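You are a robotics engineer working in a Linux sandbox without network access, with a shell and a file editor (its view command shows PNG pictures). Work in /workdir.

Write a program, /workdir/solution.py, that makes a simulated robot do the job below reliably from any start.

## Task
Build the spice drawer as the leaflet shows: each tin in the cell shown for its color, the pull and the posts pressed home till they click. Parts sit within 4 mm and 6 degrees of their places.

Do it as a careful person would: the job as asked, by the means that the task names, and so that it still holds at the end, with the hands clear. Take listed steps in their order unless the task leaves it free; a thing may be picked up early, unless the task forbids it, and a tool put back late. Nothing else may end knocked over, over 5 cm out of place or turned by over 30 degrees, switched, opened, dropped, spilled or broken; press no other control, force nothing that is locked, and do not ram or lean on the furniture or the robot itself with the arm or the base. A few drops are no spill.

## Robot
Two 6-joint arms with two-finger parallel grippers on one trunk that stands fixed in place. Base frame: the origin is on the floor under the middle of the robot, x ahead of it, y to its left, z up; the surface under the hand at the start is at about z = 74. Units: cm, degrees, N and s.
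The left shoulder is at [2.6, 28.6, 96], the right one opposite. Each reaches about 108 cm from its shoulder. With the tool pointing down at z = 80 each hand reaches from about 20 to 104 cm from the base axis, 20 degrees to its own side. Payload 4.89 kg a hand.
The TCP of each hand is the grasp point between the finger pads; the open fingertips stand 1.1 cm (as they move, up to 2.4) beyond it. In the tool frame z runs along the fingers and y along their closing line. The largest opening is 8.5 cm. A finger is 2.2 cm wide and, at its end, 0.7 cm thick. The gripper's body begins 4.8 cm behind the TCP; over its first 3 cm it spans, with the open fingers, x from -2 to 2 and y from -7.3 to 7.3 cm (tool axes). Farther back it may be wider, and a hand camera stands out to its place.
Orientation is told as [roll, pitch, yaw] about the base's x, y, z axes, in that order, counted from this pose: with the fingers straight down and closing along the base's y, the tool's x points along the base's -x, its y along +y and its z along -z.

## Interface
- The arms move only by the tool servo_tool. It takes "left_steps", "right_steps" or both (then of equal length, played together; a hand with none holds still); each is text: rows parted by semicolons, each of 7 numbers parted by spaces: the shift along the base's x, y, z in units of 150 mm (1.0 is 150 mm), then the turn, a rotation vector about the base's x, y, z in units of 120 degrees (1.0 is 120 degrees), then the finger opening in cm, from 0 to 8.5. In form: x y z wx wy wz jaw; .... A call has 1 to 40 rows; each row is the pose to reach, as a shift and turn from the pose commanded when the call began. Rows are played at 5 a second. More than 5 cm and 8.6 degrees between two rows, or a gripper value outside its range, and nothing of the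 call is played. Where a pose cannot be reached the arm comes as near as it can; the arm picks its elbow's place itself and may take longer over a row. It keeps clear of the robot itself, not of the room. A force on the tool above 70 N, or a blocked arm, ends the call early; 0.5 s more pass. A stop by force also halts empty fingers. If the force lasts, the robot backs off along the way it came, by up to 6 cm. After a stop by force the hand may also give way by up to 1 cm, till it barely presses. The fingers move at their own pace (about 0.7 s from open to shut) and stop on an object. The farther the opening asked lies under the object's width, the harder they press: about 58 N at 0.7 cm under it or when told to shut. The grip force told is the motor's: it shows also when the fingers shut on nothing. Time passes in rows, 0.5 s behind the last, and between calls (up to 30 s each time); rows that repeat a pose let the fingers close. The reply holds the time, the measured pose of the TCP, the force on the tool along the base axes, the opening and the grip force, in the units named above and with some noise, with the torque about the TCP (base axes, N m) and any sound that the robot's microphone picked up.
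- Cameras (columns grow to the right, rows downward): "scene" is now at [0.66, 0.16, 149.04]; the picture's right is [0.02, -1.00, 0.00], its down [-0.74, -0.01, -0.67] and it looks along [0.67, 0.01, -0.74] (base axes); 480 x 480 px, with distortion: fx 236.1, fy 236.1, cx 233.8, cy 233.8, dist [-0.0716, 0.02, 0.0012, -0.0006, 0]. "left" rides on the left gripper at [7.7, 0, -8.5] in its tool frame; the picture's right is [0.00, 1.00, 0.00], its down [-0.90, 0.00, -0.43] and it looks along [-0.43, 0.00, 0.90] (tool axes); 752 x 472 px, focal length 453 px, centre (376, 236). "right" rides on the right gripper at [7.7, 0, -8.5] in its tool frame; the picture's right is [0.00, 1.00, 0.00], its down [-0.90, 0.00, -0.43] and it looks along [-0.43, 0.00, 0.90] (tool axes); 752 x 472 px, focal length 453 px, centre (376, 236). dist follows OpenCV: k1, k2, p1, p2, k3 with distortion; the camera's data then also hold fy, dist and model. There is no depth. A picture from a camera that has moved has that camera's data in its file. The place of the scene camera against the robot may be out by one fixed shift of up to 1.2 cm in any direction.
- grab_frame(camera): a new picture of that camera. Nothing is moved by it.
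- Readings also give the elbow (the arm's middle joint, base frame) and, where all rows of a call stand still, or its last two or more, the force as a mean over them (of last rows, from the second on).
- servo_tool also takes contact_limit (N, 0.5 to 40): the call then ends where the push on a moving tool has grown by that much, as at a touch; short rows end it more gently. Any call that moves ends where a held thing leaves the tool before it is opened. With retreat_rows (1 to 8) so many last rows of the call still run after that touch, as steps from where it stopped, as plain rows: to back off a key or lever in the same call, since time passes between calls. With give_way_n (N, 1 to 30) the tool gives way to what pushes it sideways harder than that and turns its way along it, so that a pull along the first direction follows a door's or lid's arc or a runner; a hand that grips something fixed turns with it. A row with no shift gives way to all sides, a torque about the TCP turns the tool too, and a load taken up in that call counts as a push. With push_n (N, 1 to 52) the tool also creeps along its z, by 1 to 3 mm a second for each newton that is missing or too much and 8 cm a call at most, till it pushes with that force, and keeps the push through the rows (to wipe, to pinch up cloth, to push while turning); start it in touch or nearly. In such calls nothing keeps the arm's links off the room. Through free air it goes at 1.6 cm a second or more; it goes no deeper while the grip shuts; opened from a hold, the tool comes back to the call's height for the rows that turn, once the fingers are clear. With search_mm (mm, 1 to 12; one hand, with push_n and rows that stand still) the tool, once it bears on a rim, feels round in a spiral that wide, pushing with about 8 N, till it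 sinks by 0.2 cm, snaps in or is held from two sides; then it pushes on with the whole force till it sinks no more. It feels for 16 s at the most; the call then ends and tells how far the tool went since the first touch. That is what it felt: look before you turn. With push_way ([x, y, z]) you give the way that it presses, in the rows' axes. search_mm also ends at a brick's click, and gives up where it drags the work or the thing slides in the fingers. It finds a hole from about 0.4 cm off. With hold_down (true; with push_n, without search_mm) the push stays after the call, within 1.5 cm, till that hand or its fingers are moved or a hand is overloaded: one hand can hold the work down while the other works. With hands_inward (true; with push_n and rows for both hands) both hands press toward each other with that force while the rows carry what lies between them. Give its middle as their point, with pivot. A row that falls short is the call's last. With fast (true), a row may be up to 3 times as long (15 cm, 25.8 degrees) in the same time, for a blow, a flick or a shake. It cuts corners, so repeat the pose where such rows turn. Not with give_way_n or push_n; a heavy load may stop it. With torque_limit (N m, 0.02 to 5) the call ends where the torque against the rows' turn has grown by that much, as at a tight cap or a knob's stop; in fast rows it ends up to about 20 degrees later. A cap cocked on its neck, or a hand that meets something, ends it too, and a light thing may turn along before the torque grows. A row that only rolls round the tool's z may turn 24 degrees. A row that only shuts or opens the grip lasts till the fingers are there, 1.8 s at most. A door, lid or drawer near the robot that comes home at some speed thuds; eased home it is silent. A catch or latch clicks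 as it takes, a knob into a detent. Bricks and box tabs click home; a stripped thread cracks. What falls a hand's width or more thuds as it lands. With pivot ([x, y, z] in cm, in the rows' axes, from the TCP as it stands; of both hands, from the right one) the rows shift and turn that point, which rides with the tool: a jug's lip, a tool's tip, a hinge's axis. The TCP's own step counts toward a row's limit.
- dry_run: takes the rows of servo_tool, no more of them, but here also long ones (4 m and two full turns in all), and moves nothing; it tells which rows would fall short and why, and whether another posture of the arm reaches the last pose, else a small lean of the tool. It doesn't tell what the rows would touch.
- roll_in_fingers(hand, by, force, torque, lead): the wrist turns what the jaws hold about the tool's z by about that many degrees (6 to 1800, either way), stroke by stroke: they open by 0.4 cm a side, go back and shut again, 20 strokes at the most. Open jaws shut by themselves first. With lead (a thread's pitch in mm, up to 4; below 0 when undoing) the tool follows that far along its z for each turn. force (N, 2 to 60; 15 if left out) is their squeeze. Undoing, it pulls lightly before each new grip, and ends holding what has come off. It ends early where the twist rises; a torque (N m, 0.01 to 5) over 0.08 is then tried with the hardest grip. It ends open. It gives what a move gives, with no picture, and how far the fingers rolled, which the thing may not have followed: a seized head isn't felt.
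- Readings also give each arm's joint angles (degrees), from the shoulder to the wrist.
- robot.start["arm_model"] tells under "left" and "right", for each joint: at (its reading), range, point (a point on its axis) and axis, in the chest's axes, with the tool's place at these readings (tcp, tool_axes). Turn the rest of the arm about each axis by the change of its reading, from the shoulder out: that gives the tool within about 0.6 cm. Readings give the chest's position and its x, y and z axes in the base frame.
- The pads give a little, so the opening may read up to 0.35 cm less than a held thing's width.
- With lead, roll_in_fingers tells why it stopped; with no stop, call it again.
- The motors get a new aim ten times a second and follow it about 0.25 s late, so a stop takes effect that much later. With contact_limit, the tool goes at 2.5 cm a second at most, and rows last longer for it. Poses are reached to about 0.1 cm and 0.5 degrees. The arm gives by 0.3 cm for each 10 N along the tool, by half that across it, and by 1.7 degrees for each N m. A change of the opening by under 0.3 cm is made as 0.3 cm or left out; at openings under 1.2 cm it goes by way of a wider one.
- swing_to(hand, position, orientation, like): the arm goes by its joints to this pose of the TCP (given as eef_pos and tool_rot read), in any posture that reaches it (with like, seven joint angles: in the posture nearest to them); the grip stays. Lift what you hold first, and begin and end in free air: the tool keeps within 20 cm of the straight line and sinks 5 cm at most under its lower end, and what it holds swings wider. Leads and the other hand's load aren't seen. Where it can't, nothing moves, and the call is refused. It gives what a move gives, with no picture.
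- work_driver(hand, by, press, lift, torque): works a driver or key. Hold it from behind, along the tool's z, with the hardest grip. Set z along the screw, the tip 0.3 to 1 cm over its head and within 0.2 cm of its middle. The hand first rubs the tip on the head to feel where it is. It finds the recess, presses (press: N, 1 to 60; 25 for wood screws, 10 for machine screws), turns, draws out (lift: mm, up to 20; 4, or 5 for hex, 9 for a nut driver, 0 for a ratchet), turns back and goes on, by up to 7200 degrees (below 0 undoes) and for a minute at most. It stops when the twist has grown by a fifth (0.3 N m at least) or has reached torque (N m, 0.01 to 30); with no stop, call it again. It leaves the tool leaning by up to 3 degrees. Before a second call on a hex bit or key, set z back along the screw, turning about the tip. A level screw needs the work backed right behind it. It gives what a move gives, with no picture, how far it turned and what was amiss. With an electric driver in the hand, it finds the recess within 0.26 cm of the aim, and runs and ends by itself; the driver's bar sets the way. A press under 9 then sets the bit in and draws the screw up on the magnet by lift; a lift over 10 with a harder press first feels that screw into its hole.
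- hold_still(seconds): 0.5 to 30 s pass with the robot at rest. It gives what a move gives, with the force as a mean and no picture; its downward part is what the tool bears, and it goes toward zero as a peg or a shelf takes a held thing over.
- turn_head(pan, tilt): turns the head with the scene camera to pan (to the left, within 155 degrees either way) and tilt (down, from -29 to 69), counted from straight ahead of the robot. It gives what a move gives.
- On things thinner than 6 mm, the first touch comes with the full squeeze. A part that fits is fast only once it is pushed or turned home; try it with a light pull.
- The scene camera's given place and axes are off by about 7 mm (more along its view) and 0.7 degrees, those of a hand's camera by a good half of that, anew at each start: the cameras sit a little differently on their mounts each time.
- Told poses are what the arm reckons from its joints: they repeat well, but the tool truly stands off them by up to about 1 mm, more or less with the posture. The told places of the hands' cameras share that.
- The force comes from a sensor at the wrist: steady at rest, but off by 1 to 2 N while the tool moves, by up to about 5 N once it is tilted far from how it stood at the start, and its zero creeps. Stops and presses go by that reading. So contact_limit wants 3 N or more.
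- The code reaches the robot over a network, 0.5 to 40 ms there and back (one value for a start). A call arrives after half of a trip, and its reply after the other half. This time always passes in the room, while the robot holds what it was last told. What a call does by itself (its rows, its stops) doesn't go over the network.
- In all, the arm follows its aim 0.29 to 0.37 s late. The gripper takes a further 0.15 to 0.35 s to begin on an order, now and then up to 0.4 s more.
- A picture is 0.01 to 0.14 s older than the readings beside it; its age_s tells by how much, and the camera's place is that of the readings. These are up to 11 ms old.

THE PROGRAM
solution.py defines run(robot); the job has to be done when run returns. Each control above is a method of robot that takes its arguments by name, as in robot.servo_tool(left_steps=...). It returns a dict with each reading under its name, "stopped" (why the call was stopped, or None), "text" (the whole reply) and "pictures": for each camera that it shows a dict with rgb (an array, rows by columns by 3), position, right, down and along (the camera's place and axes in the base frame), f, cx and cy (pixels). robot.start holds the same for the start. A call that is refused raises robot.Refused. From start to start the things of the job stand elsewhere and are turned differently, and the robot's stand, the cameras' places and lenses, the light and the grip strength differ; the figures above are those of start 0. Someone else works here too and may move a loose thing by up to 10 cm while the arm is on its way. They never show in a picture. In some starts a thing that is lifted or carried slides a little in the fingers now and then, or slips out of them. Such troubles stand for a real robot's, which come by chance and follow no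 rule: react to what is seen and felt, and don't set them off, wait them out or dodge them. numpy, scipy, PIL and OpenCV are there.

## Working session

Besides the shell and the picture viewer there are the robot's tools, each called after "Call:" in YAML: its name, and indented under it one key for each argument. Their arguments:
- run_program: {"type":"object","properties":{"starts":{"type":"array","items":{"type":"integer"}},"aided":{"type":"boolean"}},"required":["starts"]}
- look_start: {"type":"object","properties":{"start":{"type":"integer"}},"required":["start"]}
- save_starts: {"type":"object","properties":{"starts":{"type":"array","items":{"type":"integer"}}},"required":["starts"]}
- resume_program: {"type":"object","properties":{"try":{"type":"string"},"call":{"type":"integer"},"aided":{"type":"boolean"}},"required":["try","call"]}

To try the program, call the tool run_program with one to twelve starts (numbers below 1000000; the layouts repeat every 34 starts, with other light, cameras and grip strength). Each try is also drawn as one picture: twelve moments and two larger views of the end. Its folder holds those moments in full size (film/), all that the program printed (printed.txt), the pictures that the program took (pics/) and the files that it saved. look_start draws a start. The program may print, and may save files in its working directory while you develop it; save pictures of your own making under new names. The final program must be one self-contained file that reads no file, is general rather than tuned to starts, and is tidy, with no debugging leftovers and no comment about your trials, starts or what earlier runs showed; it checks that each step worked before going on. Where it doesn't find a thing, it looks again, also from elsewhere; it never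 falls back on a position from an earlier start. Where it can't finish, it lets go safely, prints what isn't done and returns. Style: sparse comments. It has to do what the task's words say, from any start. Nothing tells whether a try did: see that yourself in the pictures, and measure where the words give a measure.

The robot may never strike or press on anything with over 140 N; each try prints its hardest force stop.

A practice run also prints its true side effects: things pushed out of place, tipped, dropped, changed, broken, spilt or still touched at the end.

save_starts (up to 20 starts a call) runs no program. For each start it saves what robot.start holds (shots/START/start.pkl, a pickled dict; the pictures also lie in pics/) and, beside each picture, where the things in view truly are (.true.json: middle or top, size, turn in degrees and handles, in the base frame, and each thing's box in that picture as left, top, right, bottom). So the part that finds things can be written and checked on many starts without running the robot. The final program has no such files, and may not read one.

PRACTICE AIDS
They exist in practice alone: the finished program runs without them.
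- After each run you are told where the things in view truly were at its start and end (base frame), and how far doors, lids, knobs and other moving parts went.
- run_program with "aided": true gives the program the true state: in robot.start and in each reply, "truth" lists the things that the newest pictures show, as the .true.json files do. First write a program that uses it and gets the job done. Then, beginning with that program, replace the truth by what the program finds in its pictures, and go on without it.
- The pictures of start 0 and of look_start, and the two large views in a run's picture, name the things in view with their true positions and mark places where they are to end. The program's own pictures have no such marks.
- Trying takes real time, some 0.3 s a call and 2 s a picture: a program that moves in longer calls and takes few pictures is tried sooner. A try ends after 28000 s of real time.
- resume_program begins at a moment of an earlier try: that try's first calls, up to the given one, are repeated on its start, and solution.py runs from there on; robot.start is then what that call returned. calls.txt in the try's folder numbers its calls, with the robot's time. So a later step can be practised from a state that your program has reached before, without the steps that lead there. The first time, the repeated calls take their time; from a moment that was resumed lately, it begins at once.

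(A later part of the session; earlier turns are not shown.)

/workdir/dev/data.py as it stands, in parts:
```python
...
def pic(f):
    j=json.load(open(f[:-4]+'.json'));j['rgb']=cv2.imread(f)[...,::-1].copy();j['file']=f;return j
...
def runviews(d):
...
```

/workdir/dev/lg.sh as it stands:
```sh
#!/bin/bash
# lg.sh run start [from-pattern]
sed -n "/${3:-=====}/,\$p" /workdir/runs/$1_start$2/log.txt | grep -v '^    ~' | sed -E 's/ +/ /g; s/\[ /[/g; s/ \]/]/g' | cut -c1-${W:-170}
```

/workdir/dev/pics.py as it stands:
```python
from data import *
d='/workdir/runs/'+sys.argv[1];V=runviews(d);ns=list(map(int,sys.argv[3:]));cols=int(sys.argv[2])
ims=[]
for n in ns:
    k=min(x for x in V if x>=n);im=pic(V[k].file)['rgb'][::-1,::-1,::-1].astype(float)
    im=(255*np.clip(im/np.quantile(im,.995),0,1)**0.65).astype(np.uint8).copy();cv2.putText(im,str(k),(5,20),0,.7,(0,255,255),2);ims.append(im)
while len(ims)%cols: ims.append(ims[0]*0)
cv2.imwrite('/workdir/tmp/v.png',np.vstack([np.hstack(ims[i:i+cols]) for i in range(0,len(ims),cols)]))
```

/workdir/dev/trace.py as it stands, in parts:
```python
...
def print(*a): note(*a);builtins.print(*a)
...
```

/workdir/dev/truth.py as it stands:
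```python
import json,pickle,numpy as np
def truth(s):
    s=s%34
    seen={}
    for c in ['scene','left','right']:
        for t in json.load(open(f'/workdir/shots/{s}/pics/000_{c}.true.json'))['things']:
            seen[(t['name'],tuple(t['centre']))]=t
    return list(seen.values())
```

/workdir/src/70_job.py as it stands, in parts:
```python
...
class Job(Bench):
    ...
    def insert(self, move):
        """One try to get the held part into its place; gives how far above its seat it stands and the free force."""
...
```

```bash
cd /workdir; dev/lg.sh 023 103 "===== pull" | sed -n 28,36p | cut -c1-150; grep -n -A12 "seated #224" runs/023_start103/log.txt | cut -c1-200 | head -30; echo; awk '/sight short divider #142/,/box again/' runs/023_start131/log.txt | sed -E 's/ +/ /g' | cut -c1-210 | head -90
```

```text
 press -0.05 [-2.6 2.1 17.2] 0
 press -0.08 [-3.5 3. 24.6] 0
 press -0.09 [-4.7 4. 32.3] 0
 press -0.09 [-6. 5.1 41.2] 0
 press -0.1 [-6.8 5.6 47.] 0
 press -0.1 [-7.2 5.9 48.8] 0
 pressed home 0.2 0
===== blue tin
chose blue tin right 0.8 w 5.6 grip [0. 0. 0.06] [-75. -0. 0.] at [-75. 0. 0.] 7.8 0
327:seated #224 q 0.71 n 53 [-0.08 -0.03 -0.02 -0.    2.22 -0.17]
328-    ~225 t: 395.0 l [ 66.79 -11.1   94.51] [-7.4 -0.2 -0.1] e [0.01 0.24] F [ 0.6  0.3 -0.4] M [-0.03  0.08 -0.01] w 0.0  
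329-    ~226 t: 396.3 l [ 66.79 -11.1   94.51] [-7.4 -0.2 -0.1] e [0. 0.] F [ 0.4  0.3 -0.3] M [-0.03  0.05  0.  ] w 0.0  
330-    ~227 t: 400.4 l [ 66.77 -11.13  88.74] [-7.4 -0.2 -0.1] e [0.83 0.  ] F [0.3 0.1 1. ] M [0.   0.   0.01] w 0.0 {'contact_limit': 5} stopped in row 17 (left hand): touch
331-    ~228 t: 401.7 l [ 66.77 -11.12  88.71] [-7.4 -0.1 -0.1] e [0.42 0.1 ] F [-1.2  1.3  9. ] M [0.03 0.1  0.  ] w 0.0  
332-  press -0.03 [-1.6  1.   9.3] 0
333-    ~229 t: 402.9 l [ 66.77 -11.12  88.69] [-7.4 -0.1 -0.2] e [0.43 0.1 ] F [-2.2  2.4 16.9] M [ 0.05  0.22 -0.01] w 0.0  
334-  press -0.05 [-2.6  2.1 17.2] 0
335-    ~230 t: 404.2 l [ 66.81 -11.12  88.66] [-7.4 -0.1 -0.2] e [0.42 0.  ] F [-3.1  3.3 24.3] M [ 0.09  0.35 -0.01] w 0.0  
336-  press -0.08 [-3.5  3.  24.6] 0
337-    ~231 t: 405.5 l [ 66.81 -11.12  88.65] [-7.4 -0.  -0.2] e [0.44 0.1 ] F [-4.3  4.3 32. ] M [ 0.12  0.44 -0.02] w 0.0  
338-  press -0.09 [-4.7  4.  32.3] 0
339-    ~232 t: 406.8 l [ 66.81 -11.12  88.65] [-7.4 -0.  -0.3] e [0.45 0.1 ] F [-5.6  5.4 40.9] M [ 0.17  0.58 -0.04] w 0.0  

sight short divider #142 q 0.91 n 59 [-0.68 -0.01 -0.12]
 ~143 t: 262.4 l [74.45 30.08 83.94] [ 6.6 -0. 0.1] e [0.06 0.11] F [0. 0. 0.4] M [ 0.02 -0.01 -0.01] w 2.24 
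 ~144 t: 264.9 l [74.44 30.07 79.92] [6.6 0.1 0.1] e [0.08 0.15] F [0.4 0. 0.9] M [0.02 0.05 0. ] w 2.24 {'contact_limit': 5} 
 ~145 t: 266.9 l [74.44 30.07 79.92] [6.6 0.1 0.1] e [0. 0.] F [0.5 0.1 0.7] M [0.01 0.08 0. ] w 0.6 
 ~146 t: 268.5 l [74.41 30.06 83.26] [6.6 0.1 0.1] e [0.05 0. ] F [-0.1 -0.2 -0.4] M [ 0.04 -0.02 -0.03] w 0.6 
 ~147 t: 271.9 l [72.26 -3.93 93.27] [-4.5 0.2 0. ] e [0.05 0.19] F [ 0.2 -0.2 0.4] M [ 0.02 0.03 -0.02] w 0.6 
in hand #148 q 0.57 n 16 [ 0. -0.08 0.14] loose 0.92 [ 0. -0.72 -4.57]
 SLID
box q 0.85 n 107 [ 0.01 -0.01 0. -0. ] [0. 0.01 0.01 0.03]
 ~149 t: 273.3 l [71.93 -8.58 88.75] [-4.5 4.5 0. ] e [0.06 0.26] F [-0.2 0.7 -0.1] M [-0.08 -0.04 0. ] w 0.6 
 ~150 t: 275.1 l [71.97 -8.47 87.09] [-4. 4.6 0. ] e [0.08 0.36] F [0.8 0.3 0. ] M [-0.04 0.11 0. ] w 0.6 {'contact_limit': 6} 
in hand #151 q 0.83 n 15 [0. 0. 0.02] loose 0.87 [ 0. 0.09 -2.67]
base q 0.74 n 41 [ 0.02 0.02 -0. 0.02] [0.01 0.02 0.02 0.07]
 ~152 t: 276.2 l [71.98 -8.57 86.65] [-4.5 4.6 0.5] e [0.04 0.5 ] F [0. 0.1 0.2] M [-0.01 -0.01 -0.01] w 0.6 
 ~153 t: 277.2 l [71.98 -8.57 86.64] [-4.5 4.6 0. ] e [0.01 0.06] F [0. 0.2 0.3] M [-0.04 -0.02 0. ] w 0.6 
 ~154 t: 278.5 l [71.98 -8.57 86.64] [-4.5 4.6 0. ] e [0. 0.] F [-0.1 0.3 0.2] M [-0.04 -0.02 0. ] w 0.6 
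 depth -0.40 at [-0. -0.02] F [0. 0. 0.] M [0. 0. 0.]
 ~155 t: 279.7 l [71.97 -8.56 86.42] [-4.5 4.6 0.1] e [0.08 0.1 ] F [ 0.3 -0.1 0.1] M [0.06 0.02 0. ] w 0.6 
 depth -0.18 at [-0.01 -0.01] F [ 0.43 -0.37 -0.1 ] M [0.1 0.05 0. ]
 ~156 t: 280.9 l [71.97 -8.56 86.22] [-4.5 4.6 0.1] e [0. 0.] F [ 0.1 -0.2 -0.2] M [ 0.05 0. -0.01] w 0.6 
 depth 0.02 at [-0.01 -0.01] F [ 0.24 -0.48 -0.4 ] M [ 0.09 0.03 -0.01]
 ~157 t: 282.1 l [71.96 -8.57 85.98] [-4.5 4.6 0.1] e [0.04 0. ] F [ 0.2 -0.2 0.2] M [0.06 0.01 0.01] w 0.6 
 depth 0.26 at [-0.02 -0.03] F [ 0.34 -0.48 0. ] M [0.1 0.04 0.01]
 ~158 t: 283.3 l [71.97 -8.55 85.81] [-4.5 4.6 0.1] e [0.04 0. ] F [0.2 0.2 0.1] M [-0.01 0.01 0.01] w 0.6 
 depth 0.43 at [-0.01 -0. ] F [ 0.31 -0.08 -0.1 ] M [0.03 0.03 0.01]
 ~159 t: 284.6 l [71.97 -8.56 85.58] [-4.5 4.6 0.1] e [0.03 0. ] F [0.5 0.2 0.4] M [0.01 0.05 0.01] w 0.6 
 depth 0.66 at [-0.01 -0.01] F [ 0.61 -0.05 0.2 ] M [0.04 0.07 0.01]
 ~160 t: 286.8 l [72.08 -8.56 84.04] [-4.5 5.1 -0.1] e [3.35 0.54] F [0.6 0.3 1.7] M [-0.01 -0.03 -0.01] w 0.6 {'contact_limit': 10} stopped in row 9 (left hand): touch
 left 3.2
 ~161 t: 288.9 l [71.96 -8.57 88.74] [-4.4 4.6 0. ] e [0.12 0.52] F [-0.2 0.1 -0.4] M [-0.01 -0.03 -0.03] w 0.6 
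 ~162 t: 290.1 l [72.32 -3.93 94.09] [-4.4 4.6 0. ] e [0.06 0.16] F [ 0.2 -0.4 -0.3] M [ 0.07 0.02 -0.03] w 0.6 
in hand #163 q 0.49 n 16 [ 0. 0.01 -0.14] loose 0.90 [-0. 0.19 6.57]
 SLID
box q 0.83 n 112 [-0.03 -0.01 0.01 -0.03] [0. 0.01 0.01 0.03]
 ~164 t: 291.5 l [71.88 -8.54 88.51] [-4.4 -1.8 0. ] e [0.07 0.18] F [ 0. 0.2 -0.2] M [-0.02 0.01 -0.02] w 0.6 
 ~165 t: 293.3 l [72. -8.51 86.84] [-4.4 -1.7 0. ] e [0.08 0.24] F [0.1 0.4 0.5] M [-0.03 0.02 -0.01] w 0.6 {'contact_limit': 6} 
in hand #166 q 0.83 n 16 [0. 0. 0.01] loose 0.76 [0. 0.05 2.9 ]
base q 0.76 n 42 [ 0.02 0.05 0.01 -0.1 ] [0.01 0.02 0.02 0.06]
 ~167 t: 294.4 l [71.98 -8.51 86.46] [-4.4 -1.7 0. ] e [0.03 0. ] F [-0.3 -0.1 0.4] M [ 0.01 -0.04 0. ] w 0.6 
 ~168 t: 295.6 l [71.98 -8.51 86.46] [-4.4 -1.7 0. ] e [0. 0.] F [-0.4 0. 0.4] M [ 0.01 -0.06 0. ] w 0.6 
 depth -0.41 at [0.02 0.02] F [0. 0. 0.] M [0. 0. 0.]
 ~169 t: 296.8 l [71.98 -8.51 86.14] [-4.4 -1.7 0. ] e [0.02 0. ] F [-0.2 0. 0.4] M [ 0.01 -0.03 -0.01] w 0.6 
 depth -0.09 at [0.02 0.02] F [0.2 0.02 0. ] M [-0. 0.03 -0.01]
 ~170 t: 298.0 l [71.99 -8.52 85.93] [-4.4 -1.7 0. ] e [0.02 0. ] F [ 0.3 -0.2 0.1] M [ 0.04 0.04 -0.02] w 0.6 
 depth 0.12 at [0.04 0.02] F [ 0.71 -0.14 -0.3 ] M [ 0.02 0.1 -0.02]
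 ~171 t: 299.3 l [72.02 -8.51 85.71] [-4.4 -1.7 0. ] e [0.04 0. ] F [0. 0. 0.4] M [ 0.01 0. -0.01] w 0.6 
 depth 0.34 at [0.06 0.03] F [0.4 0.03 0. ] M [-0. 0.06 -0.01]
 ~172 t: 300.5 l [72.01 -8.51 85.5 ] [-4.4 -1.7 0. ] e [0.01 0. ] F [-0.2 -0.3 0. ] M [ 0.05 -0.03 0. ] w 0.6 
 depth 0.55 at [0.05 0.03] F [ 0.22 -0.28 -0.4 ] M [0.04 0.03 0. ]
 ~173 t: 301.7 l [72.01 -8.53 85.39] [-4.4 -1.7 0. ] e [0.09 0. ] F [ 0.1 -0.2 0.5] M [ 0.04 0.01 -0.01] w 0.6 
 depth 0.66 at [0.06 0.01] F [ 0.51 -0.16 0.1 ] M [ 0.02 0.07 -0.01]
 ~174 t: 304.1 l [71.91 -8.57 83.65] [-4.4 -2.5 0. ] e [3.15 0.8 ] F [-2.2 -0.2 -1.3] M [ 0.09 -0.42 0.01] w 0.6 {'contact_limit': 10} stopped in row 9 (left hand): touch
 left 3.0
 ~175 t: 306.3 l [71.97 -8.45 88.67] [-4.4 -2. 0. ] e [0.18 0.5 ] F [-0.1 -0.4 -0.1] M [ 0.06 -0.02 -0.02] w 0.6 
 ~176 t: 307.5 l [72.27 -3.98 93.88] [-4.4 -1.6 0. ] e [0.06 0.31] F [ 0.2 -0.1 -0.2] M [ 0. 0.01 -0.02] w 0.6 
in hand #177 q 0.89 n 16 [ 0. 0. -0.01] loose 0.90 [ 0. 0.05 -0.59]
box q 0.86 n 135 [-0.03 -0.04 0.01 0.06] [0. 0.01 0.01 0.03]
 ~178 t: 308.9 l [71.95 -8.54 88.48] [-4.4 -2. 0.5] e [0.09 0.42] F [0. 0.3 0.5] M [-0.03 0.02 -0.02] w 0.6 
 ~179 t: 310.7 l [71.97 -8.47 86.95] [-4.4 -2. 0. ] e [0.11 0.16] F [ 0.4 -0.2 0.7] M [ 0.05 0.07 -0.01] w 0.6 {'contact_limit': 6} 
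in hand #180 q 0.84 n 16 [0. 0. 0.02] loose 0.76 [0. 0.05 2.65]
base q 0.77 n 45 [ 0.02 0.04 0.01 -0.1 ] [0.01 0.02 0.02 0.05]
 ~181 t: 311.8 l [71.98 -8.47 86.41] [-4.4 -2. 0. ] e [0.04 0. ] F [-0.4 -0.2 0.6] M [ 0.03 -0.06 -0.01] w 0.6 
 ~182 t: 313.0 l [71.97 -8.46 86.41] [-4.4 -2. 0. ] e [0.01 0. ] F [-0.5 -0.3 0.6] M [ 0.05 -0.07 -0.01] w 0.6 
 depth -0.36 at [0.01 0.06] F [0. 0. 0.] M [0. 0. 0.]
 ~183 t: 314.2 l [71.99 -8.47 86.09] [-4.4 -2. -0.1] e [0.03 0.1 ] F [ 0.1 -0.5 0.2] M [ 0. 0.03 -0.05] w 0.6 
 depth -0.04 at [0.03 0.05] F [ 0.61 -0.15 -0.4 ] M [-0.06 0.1 -0.04]
 ~184 t: 315.5 l [71.96 -8.47 85.84] [-4.4 -2. 0. ] e [0.06 0.1 ] F [ 0.2 -0.2 0.1] M [-0.01 0.04 -0.03] w 0.6 
 depth 0.21 at [0.01 0.05] F [ 0.69 0.16 -0.5 ] M [-0.07 0.1 -0.02]
 ~185 t: 316.7 l [71.97 -8.5 85.77] [-4.4 -2. 0. ] e [0.13 0. ] F [0.4 0. 0.4] M [-0.03 0.05 -0.04] w 0.6 
 depth 0.28 at [0.02 0.02] F [ 0.87 0.37 -0.2 ] M [-0.09 0.11 -0.03]
 ~186 t: 317.9 l [71.96 -8.49 85.54] [-4.4 -2. 0. ] e [0.03 0. ] F [-0.1 -0.2 0.3] M [ 0. -0.01 -0.02] w 0.6 
 depth 0.51 at [0.01 0.03] F [ 0.39 0.13 -0.3 ] M [-0.05 0.06 -0.01]
 ~187 t: 319.1 l [71.99 -8.48 85.33] [-4.4 -2. 0. ] e [0.03 0. ] F [0.1 0.1 0.4] M [-0.04 0.03 -0.02] w 0.6 
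 depth 0.72 at [0.04 0.04] F [ 0.57 0.45 -0.2 ] M [-0.1 0.09 -0.01]
 ~188 t: 321.6 l [71.88 -8.49 83.36] [-4.4 -2.8 -0.1] e [2.86 0.81] F [-2.2 -0.1 -1.1] M [ 0.05 -0.49 0. ] w 0.6 {'contact_limit': 10} stopped in row 10 (left hand): touch
 left 2.71
 ~189 t: 323.9 l [71.94 -8.51 88.63] [-4.4 -1.7 -0.2] e [0.1 1.1] F [ -0.1 -0.5 -12.1] M [-0.72 0.06 -0.01] w 0.64 
TROUBLE the short divider would not go in
 ~190 t: 327.8 l [74.47 30.31 84.71] [ 6.8 -2.3 1.6] e [0.5 1.57] F [1.8 1.9 1. ] M [ 0.04 0.03 -0.08] w 0.6 
in hand #191 q 0.64 n 17 [ 0. -0.03 -0. ] loose 0.96 [ 0. -0.84 -1.71]
 SLID
 ~192 t: 329.1 l [74.52 30.19 84.59] [ 6.5 -1.3 2. ] e [1. 2.22] F [ 0.6 -0.5 -2.7] M [-0.31 0.17 -0.07] w 0.6 {'contact_limit': 5} stopped in row 3 (left hand): touch
 ~193 t: 330.3 l [74.52 30.2 84.59] [ 6.5 -1.3 2.1] e [0.01 0.1 ] F [ 0.6 -1. -2. ] M [-0.29 0.16 -0.08] w 0.6 
 depth -1.50 at [0.06 0.08] F [0. 0. 0.] M [0. 0. 0.]
 ~194 t: 331.6 l [74.53 30.19 84.46] [ 6.6 -2. 2.1] e [0.17 0.71] F [-1. 0. 3.3] M [-0.23 -0.16 -0.05] w 0.6 
 depth -1.37 at [0.07 0.07] F [-1.48 1.18 5.3 ] M [ 0.02 -0.32 0.03]
 sweep 0 0.3
 ~195 t: 335.6 l [74.56 30.16 84.36] [ 6.6 -1.8 2.1] e [0.11 0.2 ] F [-0.1 -2.9 0.8] M [-0.16 -0.13 0. ] w 0.6 
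 depth -1.27 at [0.09 0.03] F [-0.91 -1.81 2.8 ] M [ 0.1 -0.3 0.08]
 ~196 t: 336.8 l [74.55 30.16 84.35] [ 6.6 -1.8 2.1] e [0.1 0. ] F [ 2.5 -0.9 0.4] M [-0.18 -0.14 -0.04] w 0.6 
```

```bash
cd /workdir/dev; python3 pics.py 023_start131 2 142 148 151 163 180 191
```

```text
(no output)
```

View /workdir/tmp/v.png

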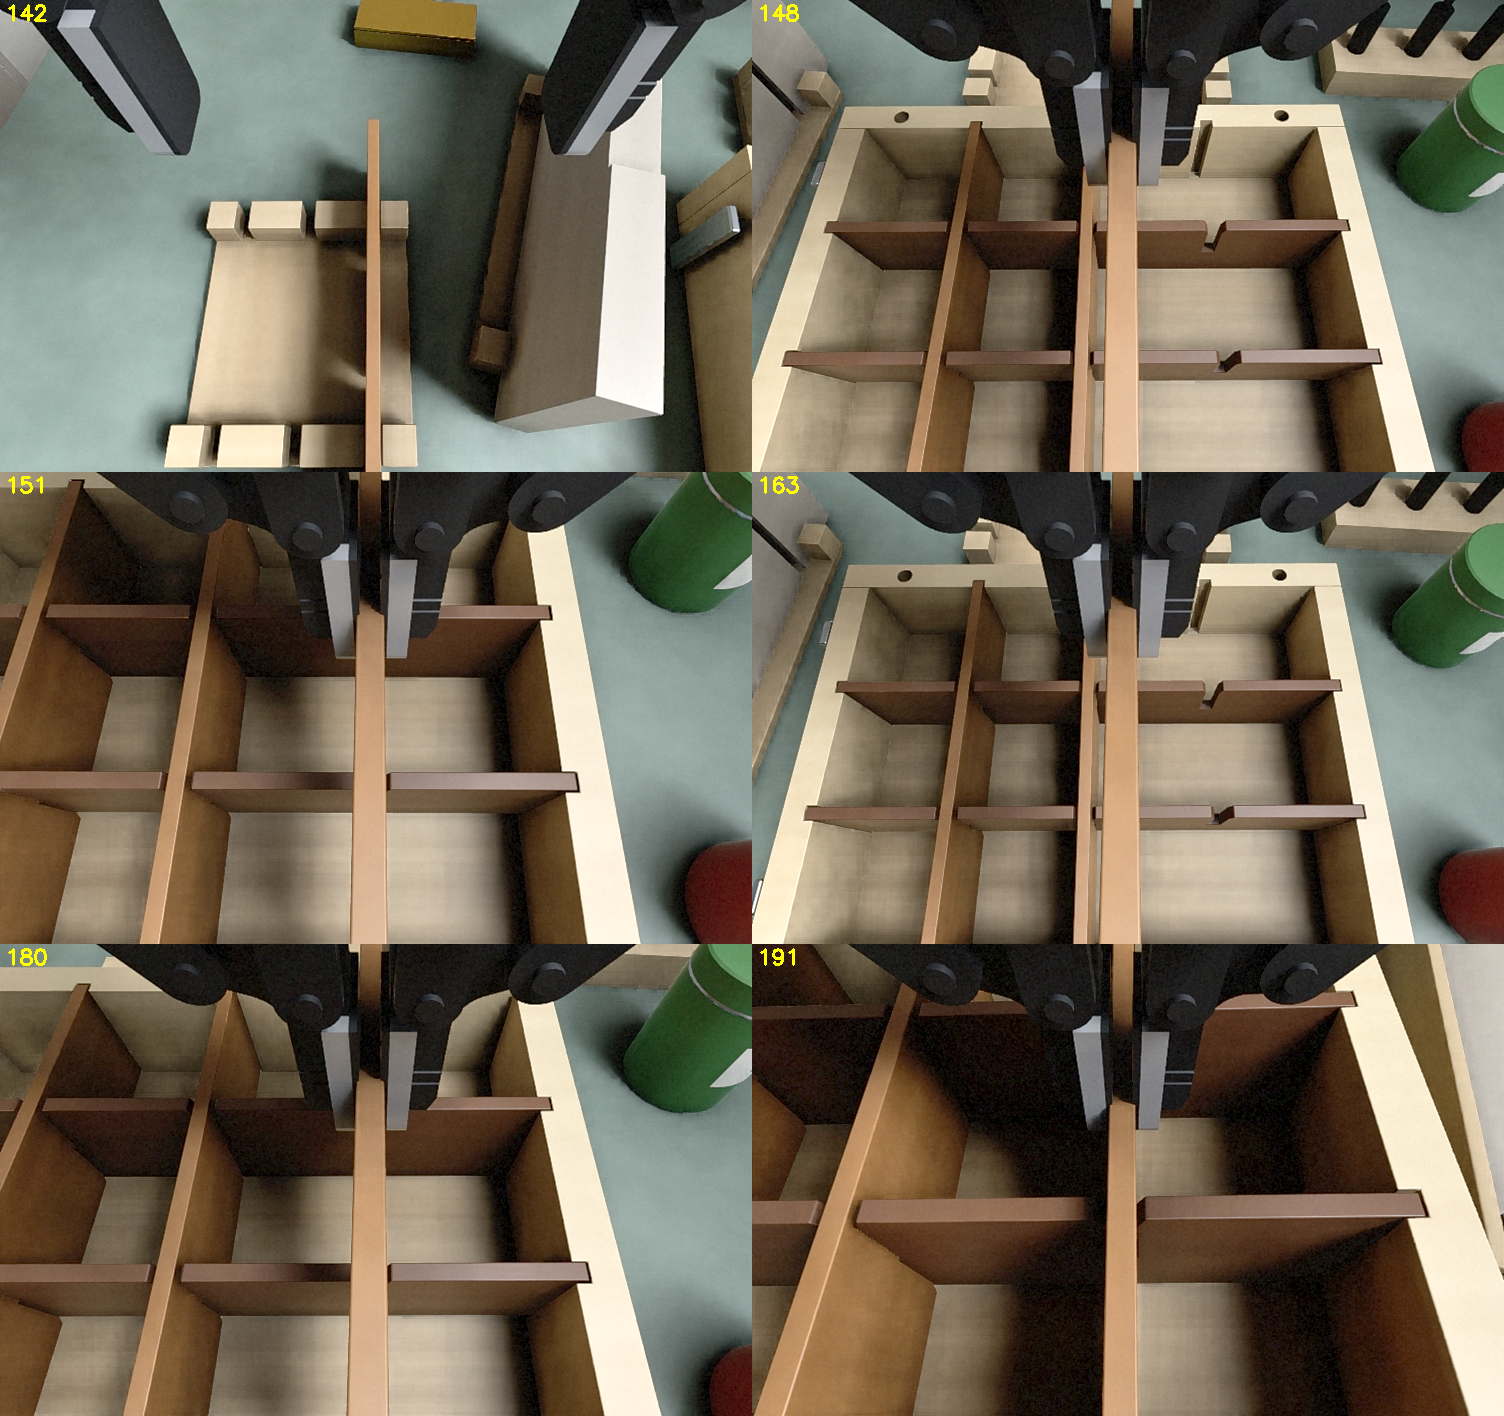

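```bash
cd /workdir/dev; cat > /tmp/w.py <<'E'
import sys;sys.path.insert(0,'/workdir/dev')
from data import *
V=runviews('/workdir/runs/023_start131')
for n in (100,103,125,128,148,151,163,166,177,180,191):
    im=V[n].image;out=[]
    for r in (10,60,120,180,240,280,320):
        p=im[r-4:r+5,340:420].mean(0);p=cv2.resize(p[None],None,fx=8,fy=1,interpolation=cv2.INTER_CUBIC)[0]
        g=np.linalg.norm(p[8:]-p[:-8],axis=1);c=(378-340)*8
        a=np.argmax(g[c-200:c-50])+c-200;b=np.argmax(g[c+50:c+200])+c+50
        out.append('%.1f/%.1f'%((b-a)/8,(a+b)/16+340.5))
    print(n,' '.join(out))
E
python3 /tmp/w.py; cat > /tmp/w2.py <<'E'
import sys;sys.path.insert(0,'/workdir/dev')
from data import *
V=runviews('/workdir/runs/023_start131')
ims=[cv2.resize(pic(V[n].file)['rgb'][::-1,::-1,::-1][:,330:420],None,fx=2,fy=2,interpolation=cv2.INTER_CUBIC) for n in (100,103,148,151,163,166,180,191)]
cv2.imwrite('/workdir/tmp/v.png',np.hstack(ims))
E
python3 /tmp/w2.py
```

```text
100 30.9/374.3 40.1/377.2 21.0/379.4 31.6/383.8 31.0/381.8 31.2/382.2 28.6/381.6
103 45.4/378.2 27.0/372.4 24.1/379.6 33.5/382.8 31.1/381.8 29.8/381.8 28.6/381.6
125 31.6/387.6 33.2/370.9 20.9/379.4 32.5/382.9 31.4/381.9 31.8/382.1 29.0/381.8
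128 22.5/376.8 38.9/379.9 24.2/379.9 32.5/382.8 31.5/382.0 30.0/381.8 28.9/381.7
148 34.6/382.7 33.0/382.5 32.1/382.2 29.9/381.9 29.0/381.5 28.0/380.8 27.1/381.3
151 34.4/382.7 34.8/383.8 35.1/382.4 29.4/382.1 28.9/381.1 28.4/381.6 30.6/379.6
163 39.9/383.4 37.1/383.2 35.9/382.7 32.4/382.3 31.5/381.9 28.9/381.2 31.2/379.9
166 38.4/383.7 36.4/383.4 36.0/382.8 31.9/382.4 30.8/381.9 29.9/381.8 28.1/381.6
177 38.8/383.8 37.0/383.2 35.0/382.9 32.5/382.4 30.2/381.8 28.8/381.5 28.0/381.5
180 38.1/383.7 36.2/383.5 35.9/382.8 31.8/382.5 31.0/381.9 29.9/381.8 28.0/381.6
191 34.1/383.7 32.6/383.4 30.2/383.0 29.6/382.2 27.6/381.9 24.0/382.8 34.8/381.5
```

View /workdir/tmp/v.png

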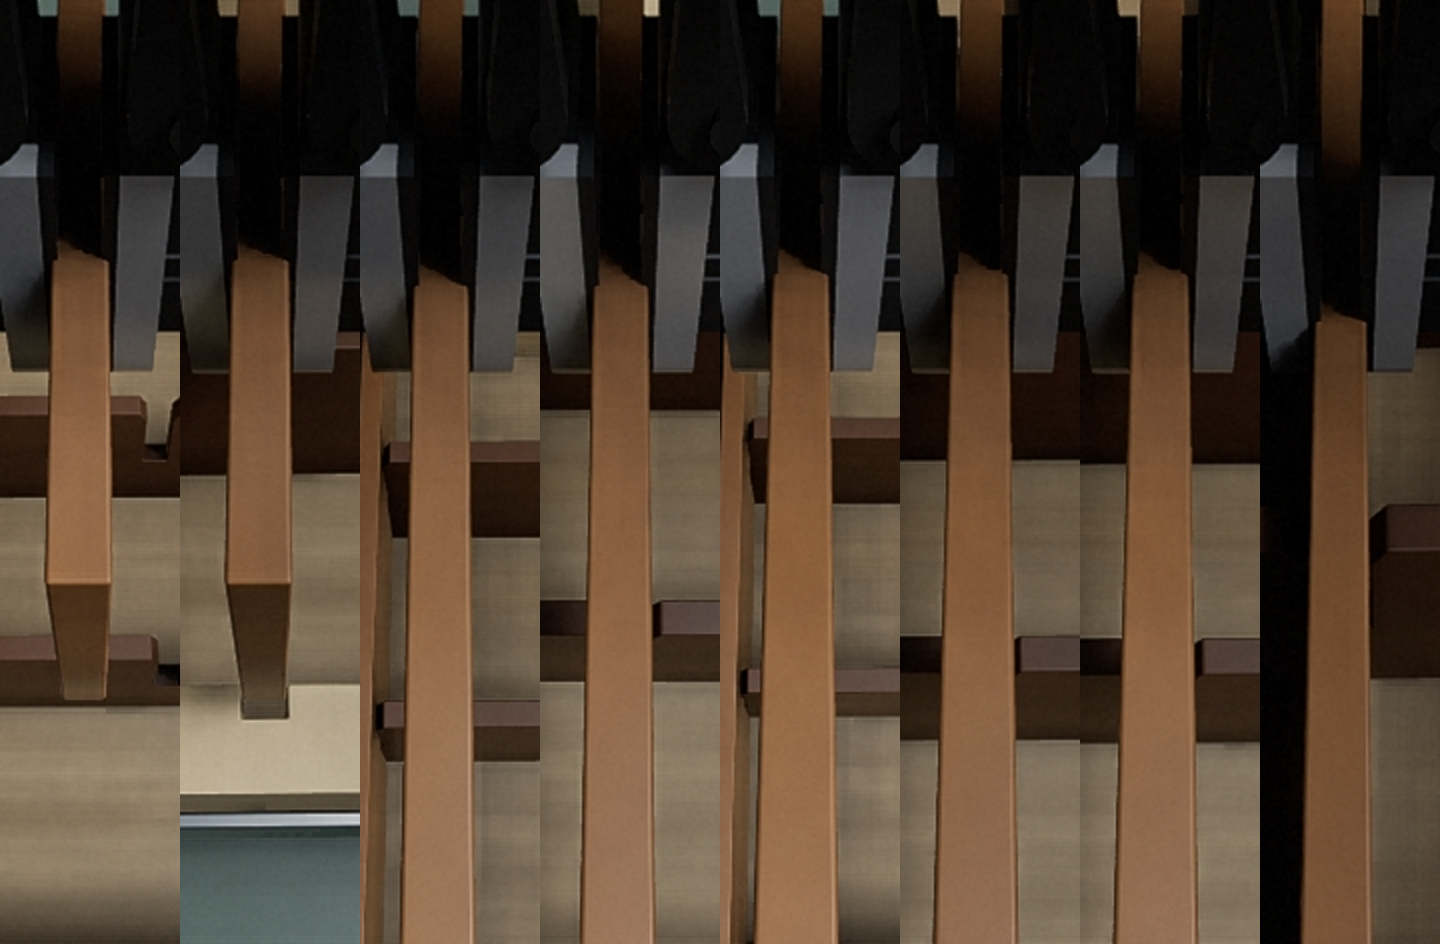

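```bash
cd /workdir/runs; for d in 02[013]_start*; do awk -v d=$d '/^chose/{c=$2" "$3} /^in hand/{l=$0} /SLID/{print d, c, l}' $d/log.txt | sed -E 's/ +/ /g'; done; echo; for d in 02[013]_start*; do grep -h "TROUBLE" $d/log.txt | sed "s/^/$d /"; done | uniq -c
```

```text
020_start38 long divider in hand #86 q 0.37 n 44 [-0.01 0.09 -0.15] loose 0.62 [-0.05 -1.31 0.11]
020_start43 pull left in hand #214 q 0.48 n 38 [-0.02 -0.01 -0.33] loose 0.80 [-0.17 -0.41 4.93]
020_start46 short divider in hand #174 q 0.59 n 24 [-0. 0. -0.04] loose 0.92 [-0.28 1.09 -6.07]
021_start54 pull left in hand #227 q 0.30 n 50 [-0.03 -0.14 -0.13] loose 0.79 [ 0.07 -0.59 1.34]
021_start54 post right in hand #383 q 0.13 n 27 [-0. -0.03 0. ] loose 0.48 [ 0.12 -0.56 0.3 ]
023_start103 pull left in hand #198 q 0.32 n 49 [-0.02 0.15 -0.4 ] loose 0.67 [ 0.18 -0.64 -0.15]
023_start103 blue tin in hand #282 q 0.31 n 55 [-0.32 -0.15 0. ] loose 0.69 [ 0.07 -0.71 0.25]
023_start110 long divider in hand #46 q 0.46 n 40 [-0. -0.07 -0.23] loose 0.80 [-0.01 -1.63 0.86]
023_start113 post right in hand #450 q 0.28 n 37 [-0.2 0.13 0. ] loose 0.65 [ 0.23 -0.75 0.9 ]
023_start116 green tin in hand #273 q 0.44 n 55 [0. 0.09 0. ] loose 0.81 [-0. -0.5 -5.49]
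023_start131 short divider in hand #148 q 0.57 n 16 [ 0. -0.08 0.14] loose 0.92 [ 0. -0.72 -4.57]
023_start131 short divider in hand #163 q 0.49 n 16 [ 0. 0.01 -0.14] loose 0.90 [-0. 0.19 6.57]
023_start131 short divider in hand #191 q 0.64 n 17 [ 0. -0.03 -0. ] loose 0.96 [ 0. -0.84 -1.71]
023_start131 short divider in hand #340 q 0.48 n 24 [-0. -0.03 0.13] loose 0.84 [-0.07 -2.73 -5.72]
023_start133 long divider in hand #126 q 0.45 n 37 [ 0. -0.01 0.02] loose 0.64 [ 0.21 -0.65 4.85]
023_start133 short divider in hand #227 q 0.59 n 30 [-0. -0.03 -0.2 ] loose 0.85 [-0.64 0.16 0.8 ]
023_start133 rail right in hand #631 q 0.35 n 41 [ 0. -0.08 -0.32] loose 0.74 [ 0.07 -0.37 3.78]
023_start135 red tin in hand #345 q 0.40 n 58 [-0.35 -0.01 0. ] loose 0.76 [ 0.01 -0.62 0.85]

      1 020_start36 TROUBLE the box is not where it was
      9 020_start38 TROUBLE the pull would not go in
      9 020_start46 TROUBLE the pull would not go in
      1 020_start47 TROUBLE the rail slipped out of the fingers
      1 021_start46 TROUBLE the pull is held back to front
      1 021_start46 TROUBLE the fingers missed the pull
      1 021_start53 TROUBLE the pull slipped out of the fingers
      1 021_start54 TROUBLE the short divider slipped out of the fingers
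      1 021_start54 TROUBLE the rail slipped out of the fingers
      1 021_start62 TROUBLE the box is not where it was
      1 021_start64 TROUBLE the fingers missed the blue tin
      1 021_start66 TROUBLE the fingers missed the green tin
      9 021_start66 TROUBLE no arm can bring the post to its place
      1 023_start103 TROUBLE the blue tin slipped out of the fingers
      1 023_start116 TROUBLE the green tin would not go in
      1 023_start123 TROUBLE the pull slipped out of the fingers
      1 023_start123 TROUBLE the fingers missed the red tin
      9 023_start125 TROUBLE the box is not where it was
      1 023_start128 TROUBLE the fingers missed the long divider
      9 023_start128 TROUBLE the box is not where it was
      1 023_start131 TROUBLE the short divider would not go in
      1 023_start131 TROUBLE the fingers missed the short divider
      7 023_start131 TROUBLE the box is not where it was
      1 023_start133 TROUBLE the long divider would not go in
      1 023_start133 TROUBLE the box is not where it was
      1 023_start135 TROUBLE the fingers missed the post
```

```bash
cd /workdir/dev; python3 pics.py 023_start125 2 419 459; cp ../tmp/v.png ../tmp/a.png; python3 pics.py 023_start103 2 201 224;  python3 -c "
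import cv2,numpy as np
cv2.imwrite('/workdir/tmp/v.png',np.vstack([cv2.imread('/workdir/tmp/a.png'),cv2.imread('/workdir/tmp/v.png')]))"; awk '/sight pull #192/,/seated #224/' ../runs/023_start103/log.txt | sed -E 's/ +/ /g' | cut -c1-190 | grep -v "^ depth" | tail -32
```

```text
 ~202 t: 364.2 l [ 66.57 -11.34 90.04] [-6.7 -0.1 0. ] e [0.03 0. ] F [ 0.2 0.5 -0.3] M [-0.05 0.03 0. ] w 3.81 
 ~203 t: 365.5 l [ 66.57 -11.34 90.04] [-6.7 -0.1 0. ] e [0. 0.] F [ 0. 0.5 -0.3] M [-0.06 -0.01 0.01] w 3.81 
 ~204 t: 366.8 l [ 66.54 -11.33 89.72] [-6.7 -0.1 0. ] e [0.04 0. ] F [ 0.1 0.1 -0.5] M [0. 0.01 0.01] w 3.81 
 ~205 t: 368.1 l [ 66.58 -11.36 89.6 ] [-6.7 -0.1 0. ] e [0.09 0. ] F [-0.5 -0.1 -0.2] M [ 0.02 -0.08 0. ] w 3.81 
 ~206 t: 369.4 l [ 66.6 -11.33 89.35] [-6.7 -0.1 0. ] e [0.06 0. ] F [ 0.3 0.1 -0.3] M [-0.01 0.03 0. ] w 3.81 
 ~207 t: 370.7 l [ 66.57 -11.32 89.14] [-6.7 -0.1 0. ] e [0.03 0. ] F [ 0. -0.2 -0.8] M [ 0.03 -0.01 0.01] w 3.81 
 ~208 t: 372.0 l [ 66.58 -11.32 88.91] [-6.7 -0.1 0. ] e [0.03 0. ] F [ 0.7 -0.3 -1. ] M [0.04 0.1 0. ] w 3.81 
 ~209 t: 373.5 l [ 66.63 -11.34 88.05] [-6.7 0.2 0.1] e [0.31 0.32] F [0.6 1.2 4.7] M [ 0.03 0.31 -0.01] w 3.81 {'contact_limit': 10} 
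 left 0.15
 ~210 t: 374.7 l [ 66.61 -11.33 87.9 ] [-6.7 0.5 0.2] e [0.3 0.32] F [ 0.4 0.8 10. ] M [ 0.15 0.47 -0.02] w 3.81 
 press -0.15 [ 0.2 0.3 10.3] 0
 ~211 t: 376.0 l [ 66.6 -11.35 87.86] [-6.7 0.2 0.2] e [0.41 0.3 ] F [-2. 1.4 17.7] M [0.22 0.38 0. ] w 3.81 
 press -0.19 [-2.2 0.9 18. ] 0
 ~212 t: 377.3 l [ 66.59 -11.37 87.85] [-6.7 -0. 0.4] e [0.44 0.28] F [-4.4 2.5 25.1] M [0.33 0.29 0. ] w 3.81 
 press -0.2 [-4.6 2. 25.4] 0
 ~213 t: 378.6 l [ 66.59 -11.37 87.83] [-6.8 -0.3 0.3] e [0.43 0.33] F [-6.5 4.3 32.3] M [ 0.31 0.23 -0.02] w 3.81 
 press -0.22 [-6.7 3.8 32.6] 0
 ~214 t: 379.9 l [ 66.58 -11.4 87.79] [-6.9 -0.7 -0.1] e [0.41 0.58] F [-8. 4. 42.1] M [0.18 0.15 0.02] w 3.81 
 press -0.26 [-8.2 3.5 42.4] 0
 ~215 t: 381.2 l [ 66.61 -11.43 87.68] [-6.9 -0.9 -0.2] e [0.12 0.22] F [-8.4 4.2 43. ] M [0.15 0.07 0.04] w 3.81 
 press -0.37 [-8.6 3.7 43.3] 0
 ~216 t: 382.5 l [ 66.64 -11.44 87.58] [-6.8 -0.9 -0.1] e [0.09 0.14] F [-8.3 4.2 42.7] M [0.19 0.12 0.04] w 3.81 
 press -0.47 [-8.5 3.7 43. ] 0
 ~217 t: 383.8 l [ 66.67 -11.44 87.41] [-6.8 -1. -0.1] e [0.04 0.1 ] F [-5.2 4.5 44.2] M [0.09 0.17 0.03] w 3.81 
 press -0.64 [-5.4 4. 44.5] 0
 ~218 t: 385.1 l [ 66.67 -11.44 87.41] [-6.8 -1. -0.1] e [1.48 0. ] F [-0.9 0.9 17.8] M [-0.09 -0.08 -0.01] w 3.81 
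 ~219 t: 386.4 l [ 66.68 -11.43 87.42] [-7. -0.9 -0.1] e [0.59 0.22] F [ 1.3 -0.5 6.8] M [-0.17 -0.2 -0.04] w 3.81 
 ~220 t: 387.6 l [ 66.68 -11.44 87.43] [-6.9 -0.6 -0.1] e [0.23 0.32] F [2. 0.7 3.1] M [-0.15 -0.11 0.01] w 3.81 
 ~221 t: 389.9 l [ 66.67 -11.44 87.43] [-6.9 -0.7 -0.1] e [0.01 0.1 ] F [0.6 1. 0. ] M [-0.13 0.07 0. ] w 4.51 
 ~222 t: 391.2 l [ 66.56 -11.34 89.48] [-6.9 -0.2 -0.1] e [0.25 0.5 ] F [-0.2 0.2 -0.7] M [-0.02 -0.04 -0.01] w 4.51 
 ~223 t: 393.1 l [ 66.58 -11.34 94.5 ] [-6.9 -0.2 -0.1] e [0.03 0. ] F [-0.3 0.3 -0.2] M [-0.04 -0.05 -0.01] w 8.51 
seated #224 q 0.71 n 53 [-0.08 -0.03 -0.02 -0. 2.22 -0.17]
```

View /workdir/tmp/v.png

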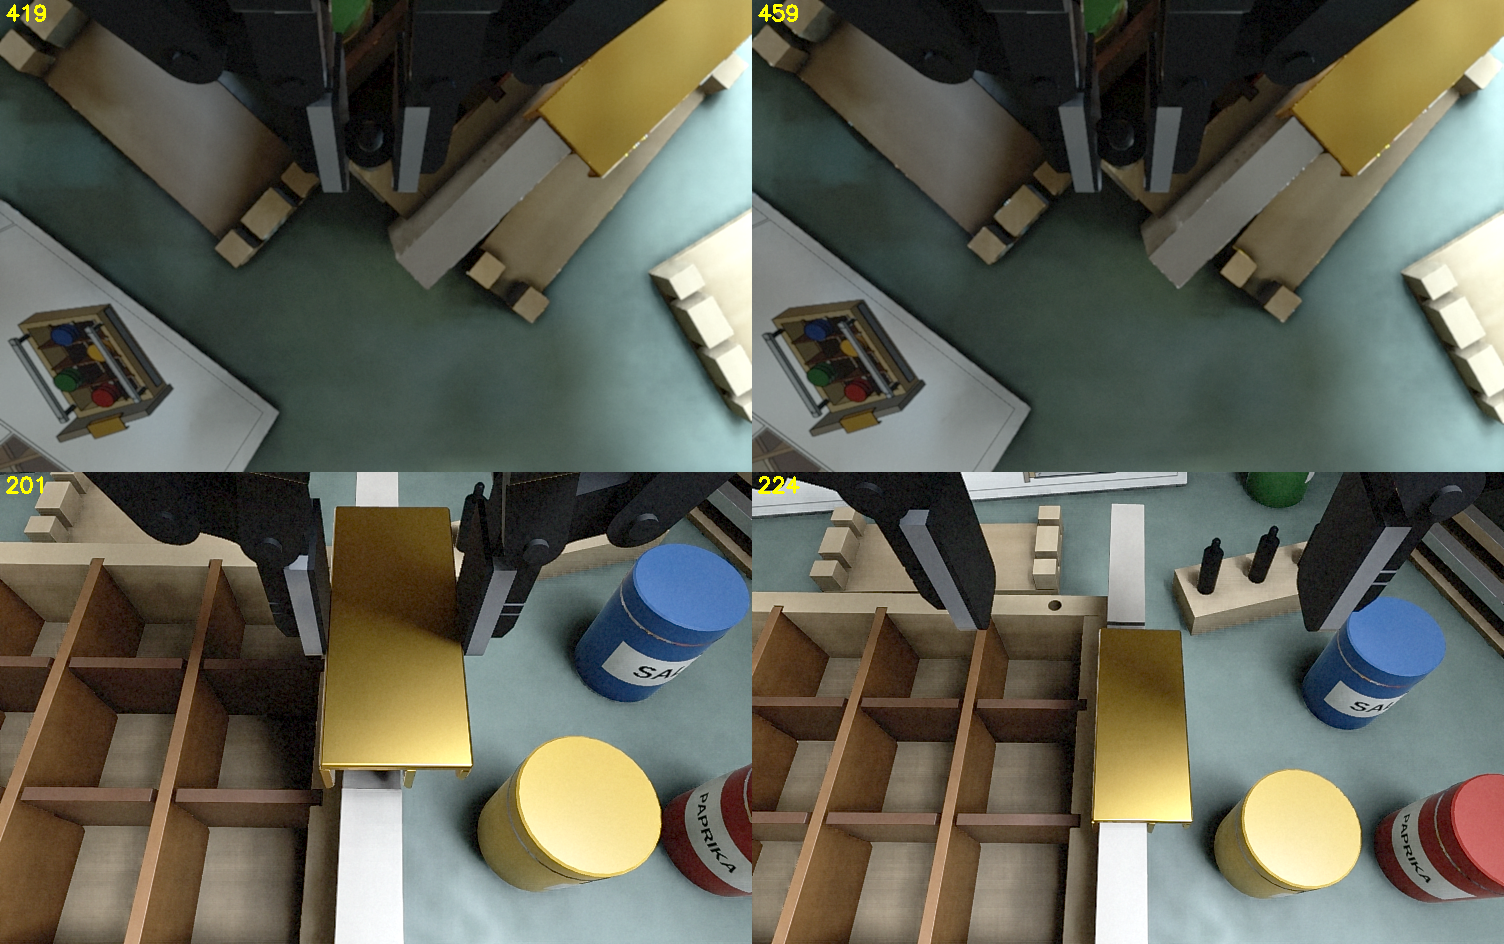

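```bash
cd /workdir/runs; awk '/in hand #126/,/box again/' 023_start133/log.txt | sed -E 's/ +/ /g' | cut -c1-170 | grep -E -v "^ ~" | awk '!/depth/ || NR%3==0' | head -48; echo; awk '/in hand #273/,/box again/' 023_start116/log.txt | sed -E 's/ +/ /g' | cut -c1-190 | grep -E -v "^ depth" | grep -E -v "^ ~.*w [0-9.]+ $" | head -36
```

```text
in hand #126 q 0.45 n 37 [ 0. -0.01 0.02] loose 0.64 [ 0.21 -0.65 4.85]
 SLID
box q 0.82 n 208 [ 0. 0. -0.04 0. ] [0. 0. 0.01 0.02]
in hand #129 q 0.62 n 49 [ 0.01 -0. -0.09] loose 0.63 [0.02 0.07 1.68]
base q 0.82 n 113 [-0.01 -0.02 -0.04 -0.02] [0.01 0. 0.01 0.02]
 depth -0.46 at [-0.02 -0.02] F [0. 0. 0.] M [0. 0. 0.]
 depth 0.29 at [-0.02 -0.04] F [-0.01 -0.1 -0.1 ] M [-0.01 0.02 -0.01]
 left 2.94
TROUBLE the long divider would not go in
in hand #140 q 0.53 n 49 [ 0. -0. 0.14] loose 0.57 [ 0.14 -0.33 11.81]
 depth -0.58 at [0.01 0.04] F [0. 0. 0.] M [0. 0. 0.]
 sweep 0 0.3
 sweep 0.15 0.3
 depth 0.21 at [0.05 0.08] F [-0.91 0.11 2.2 ] M [ 0.04 -0.27 0.02]
 sweep -0.3 0.3
 depth 0.38 at [-0.25 0.07] F [-0.88 0.82 2.3 ] M [-0.01 -0.23 0.02]
 sweep 0.45 0.4
 depth 0.50 at [0.15 0.11] F [ 0.29 0.13 -0.9 ] M [0.01 0.12 0.01]
box again q 0.82 [ 0.02 0.03 0. 0. -0. 0.04]

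in hand #273 q 0.44 n 55 [0. 0.09 0. ] loose 0.81 [-0. -0.5 -5.49]
 SLID
box q 0.84 n 189 [ 0.02 0.02 -0.03 0.11] [0.01 0. 0.01 0.02]
 ~275 t: 475.5 r [76.41 2.13 89.31] [-143.2 25.9 -0.4] e [0.07 0.54] F [-0.3 -0.3 -0.5] M [ 0.01 -0.02 0.03] w 5.52 {'contact_limit': 6} 
in hand #276 q 0.58 n 23 [0. 0.01 0. ] loose 0.64 [0.11 0.06 6.97]
base q 0.73 n 90 [ 0.01 -0.01 -0.01 0.01] [0.01 0.01 0.02 0.04]
 ~284 t: 485.8 r [76.28 2.16 87.78] [-143.2 25.3 -0.3] e [4.86 0.1 ] F [0.9 0. 2.5] M [-0.09 0.11 0.06] w 5.52 {'contact_limit': 10} stopped in row 4 (right hand): touch
 left 4.71
in hand #287 q 0.70 n 23 [-0. -0.01 0. ] loose 0.64 [0.01 0.08 1.59]
box q 0.84 n 181 [-0. 0.01 -0.04 -0.01] [0.01 0. 0.01 0.02]
 ~289 t: 492.1 r [76.41 2.21 89.31] [-143.2 25.5 -0.3] e [0.09 0.14] F [-0.3 0.4 -0.3] M [-0.1 -0.01 -0.01] w 5.52 {'contact_limit': 6} 
in hand #290 q 0.61 n 23 [0. 0.01 0. ] loose 0.64 [-0.09 0.33 4.57]
base q 0.74 n 90 [ 0.01 -0.02 -0.01 0.01] [0.01 0.01 0.02 0.04]
 ~298 t: 502.3 r [76.32 2.14 87.79] [-143.1 25.6 -0.2] e [4.87 0.15] F [ 0.5 -0.1 1.3] M [-0.02 -0.05 0.04] w 5.52 {'contact_limit': 10} stopped in row 4 (right hand): touch
 left 4.72
in hand #301 q 0.71 n 23 [ 0. -0.01 0. ] loose 0.70 [ 0. -0.09 -2.03]
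box q 0.83 n 181 [-0.01 0.02 -0.03 -0.01] [0.01 0. 0.01 0.02]
 ~303 t: 508.6 r [76.39 2.16 89.23] [-143.1 25.4 -0.3] e [0.05 0.13] F [-0.7 -0.1 -0.8] M [-0.03 -0.09 0. ] w 5.52 {'contact_limit': 6} 
in hand #304 q 0.61 n 23 [-0. 0.01 0. ] loose 0.64 [0.11 0.06 6.99]
base q 0.75 n 91 [ 0.01 -0. -0.01 0.04] [0.01 0.01 0.02 0.04]
 ~312 t: 518.8 r [76.33 2.2 87.78] [-143. 25.7 0. ] e [4.86 0.41] F [0. 0.1 1.4] M [-0.03 0.02 0.04] w 5.52 {'contact_limit': 10} stopped in row 4 (right hand): touch
 left 4.71
TROUBLE the green tin would not go in
 ~315 t: 525.5 r [ 98.24 -31.39 83.12] [-150.3 25.2 -0.2] e [0.11 0.28] F [-0.1 0.7 0.3] M [-0.15 0.06 -0.01] w 5.52 {'contact_limit': 5} 
 ~316 t: 528.7 r [ 98.09 -31.35 81.97] [-149.8 25.2 -0.2] e [0.2 0.36] F [ 0.5 -0.1 1.4] M [-0.03 0.03 0.03] w 5.52 {'contact_limit': 3} stopped in row 12 (right hand): touch
box again q 0.72 [-0.04 -0.05 -0. -0. -0. 0.02]
```

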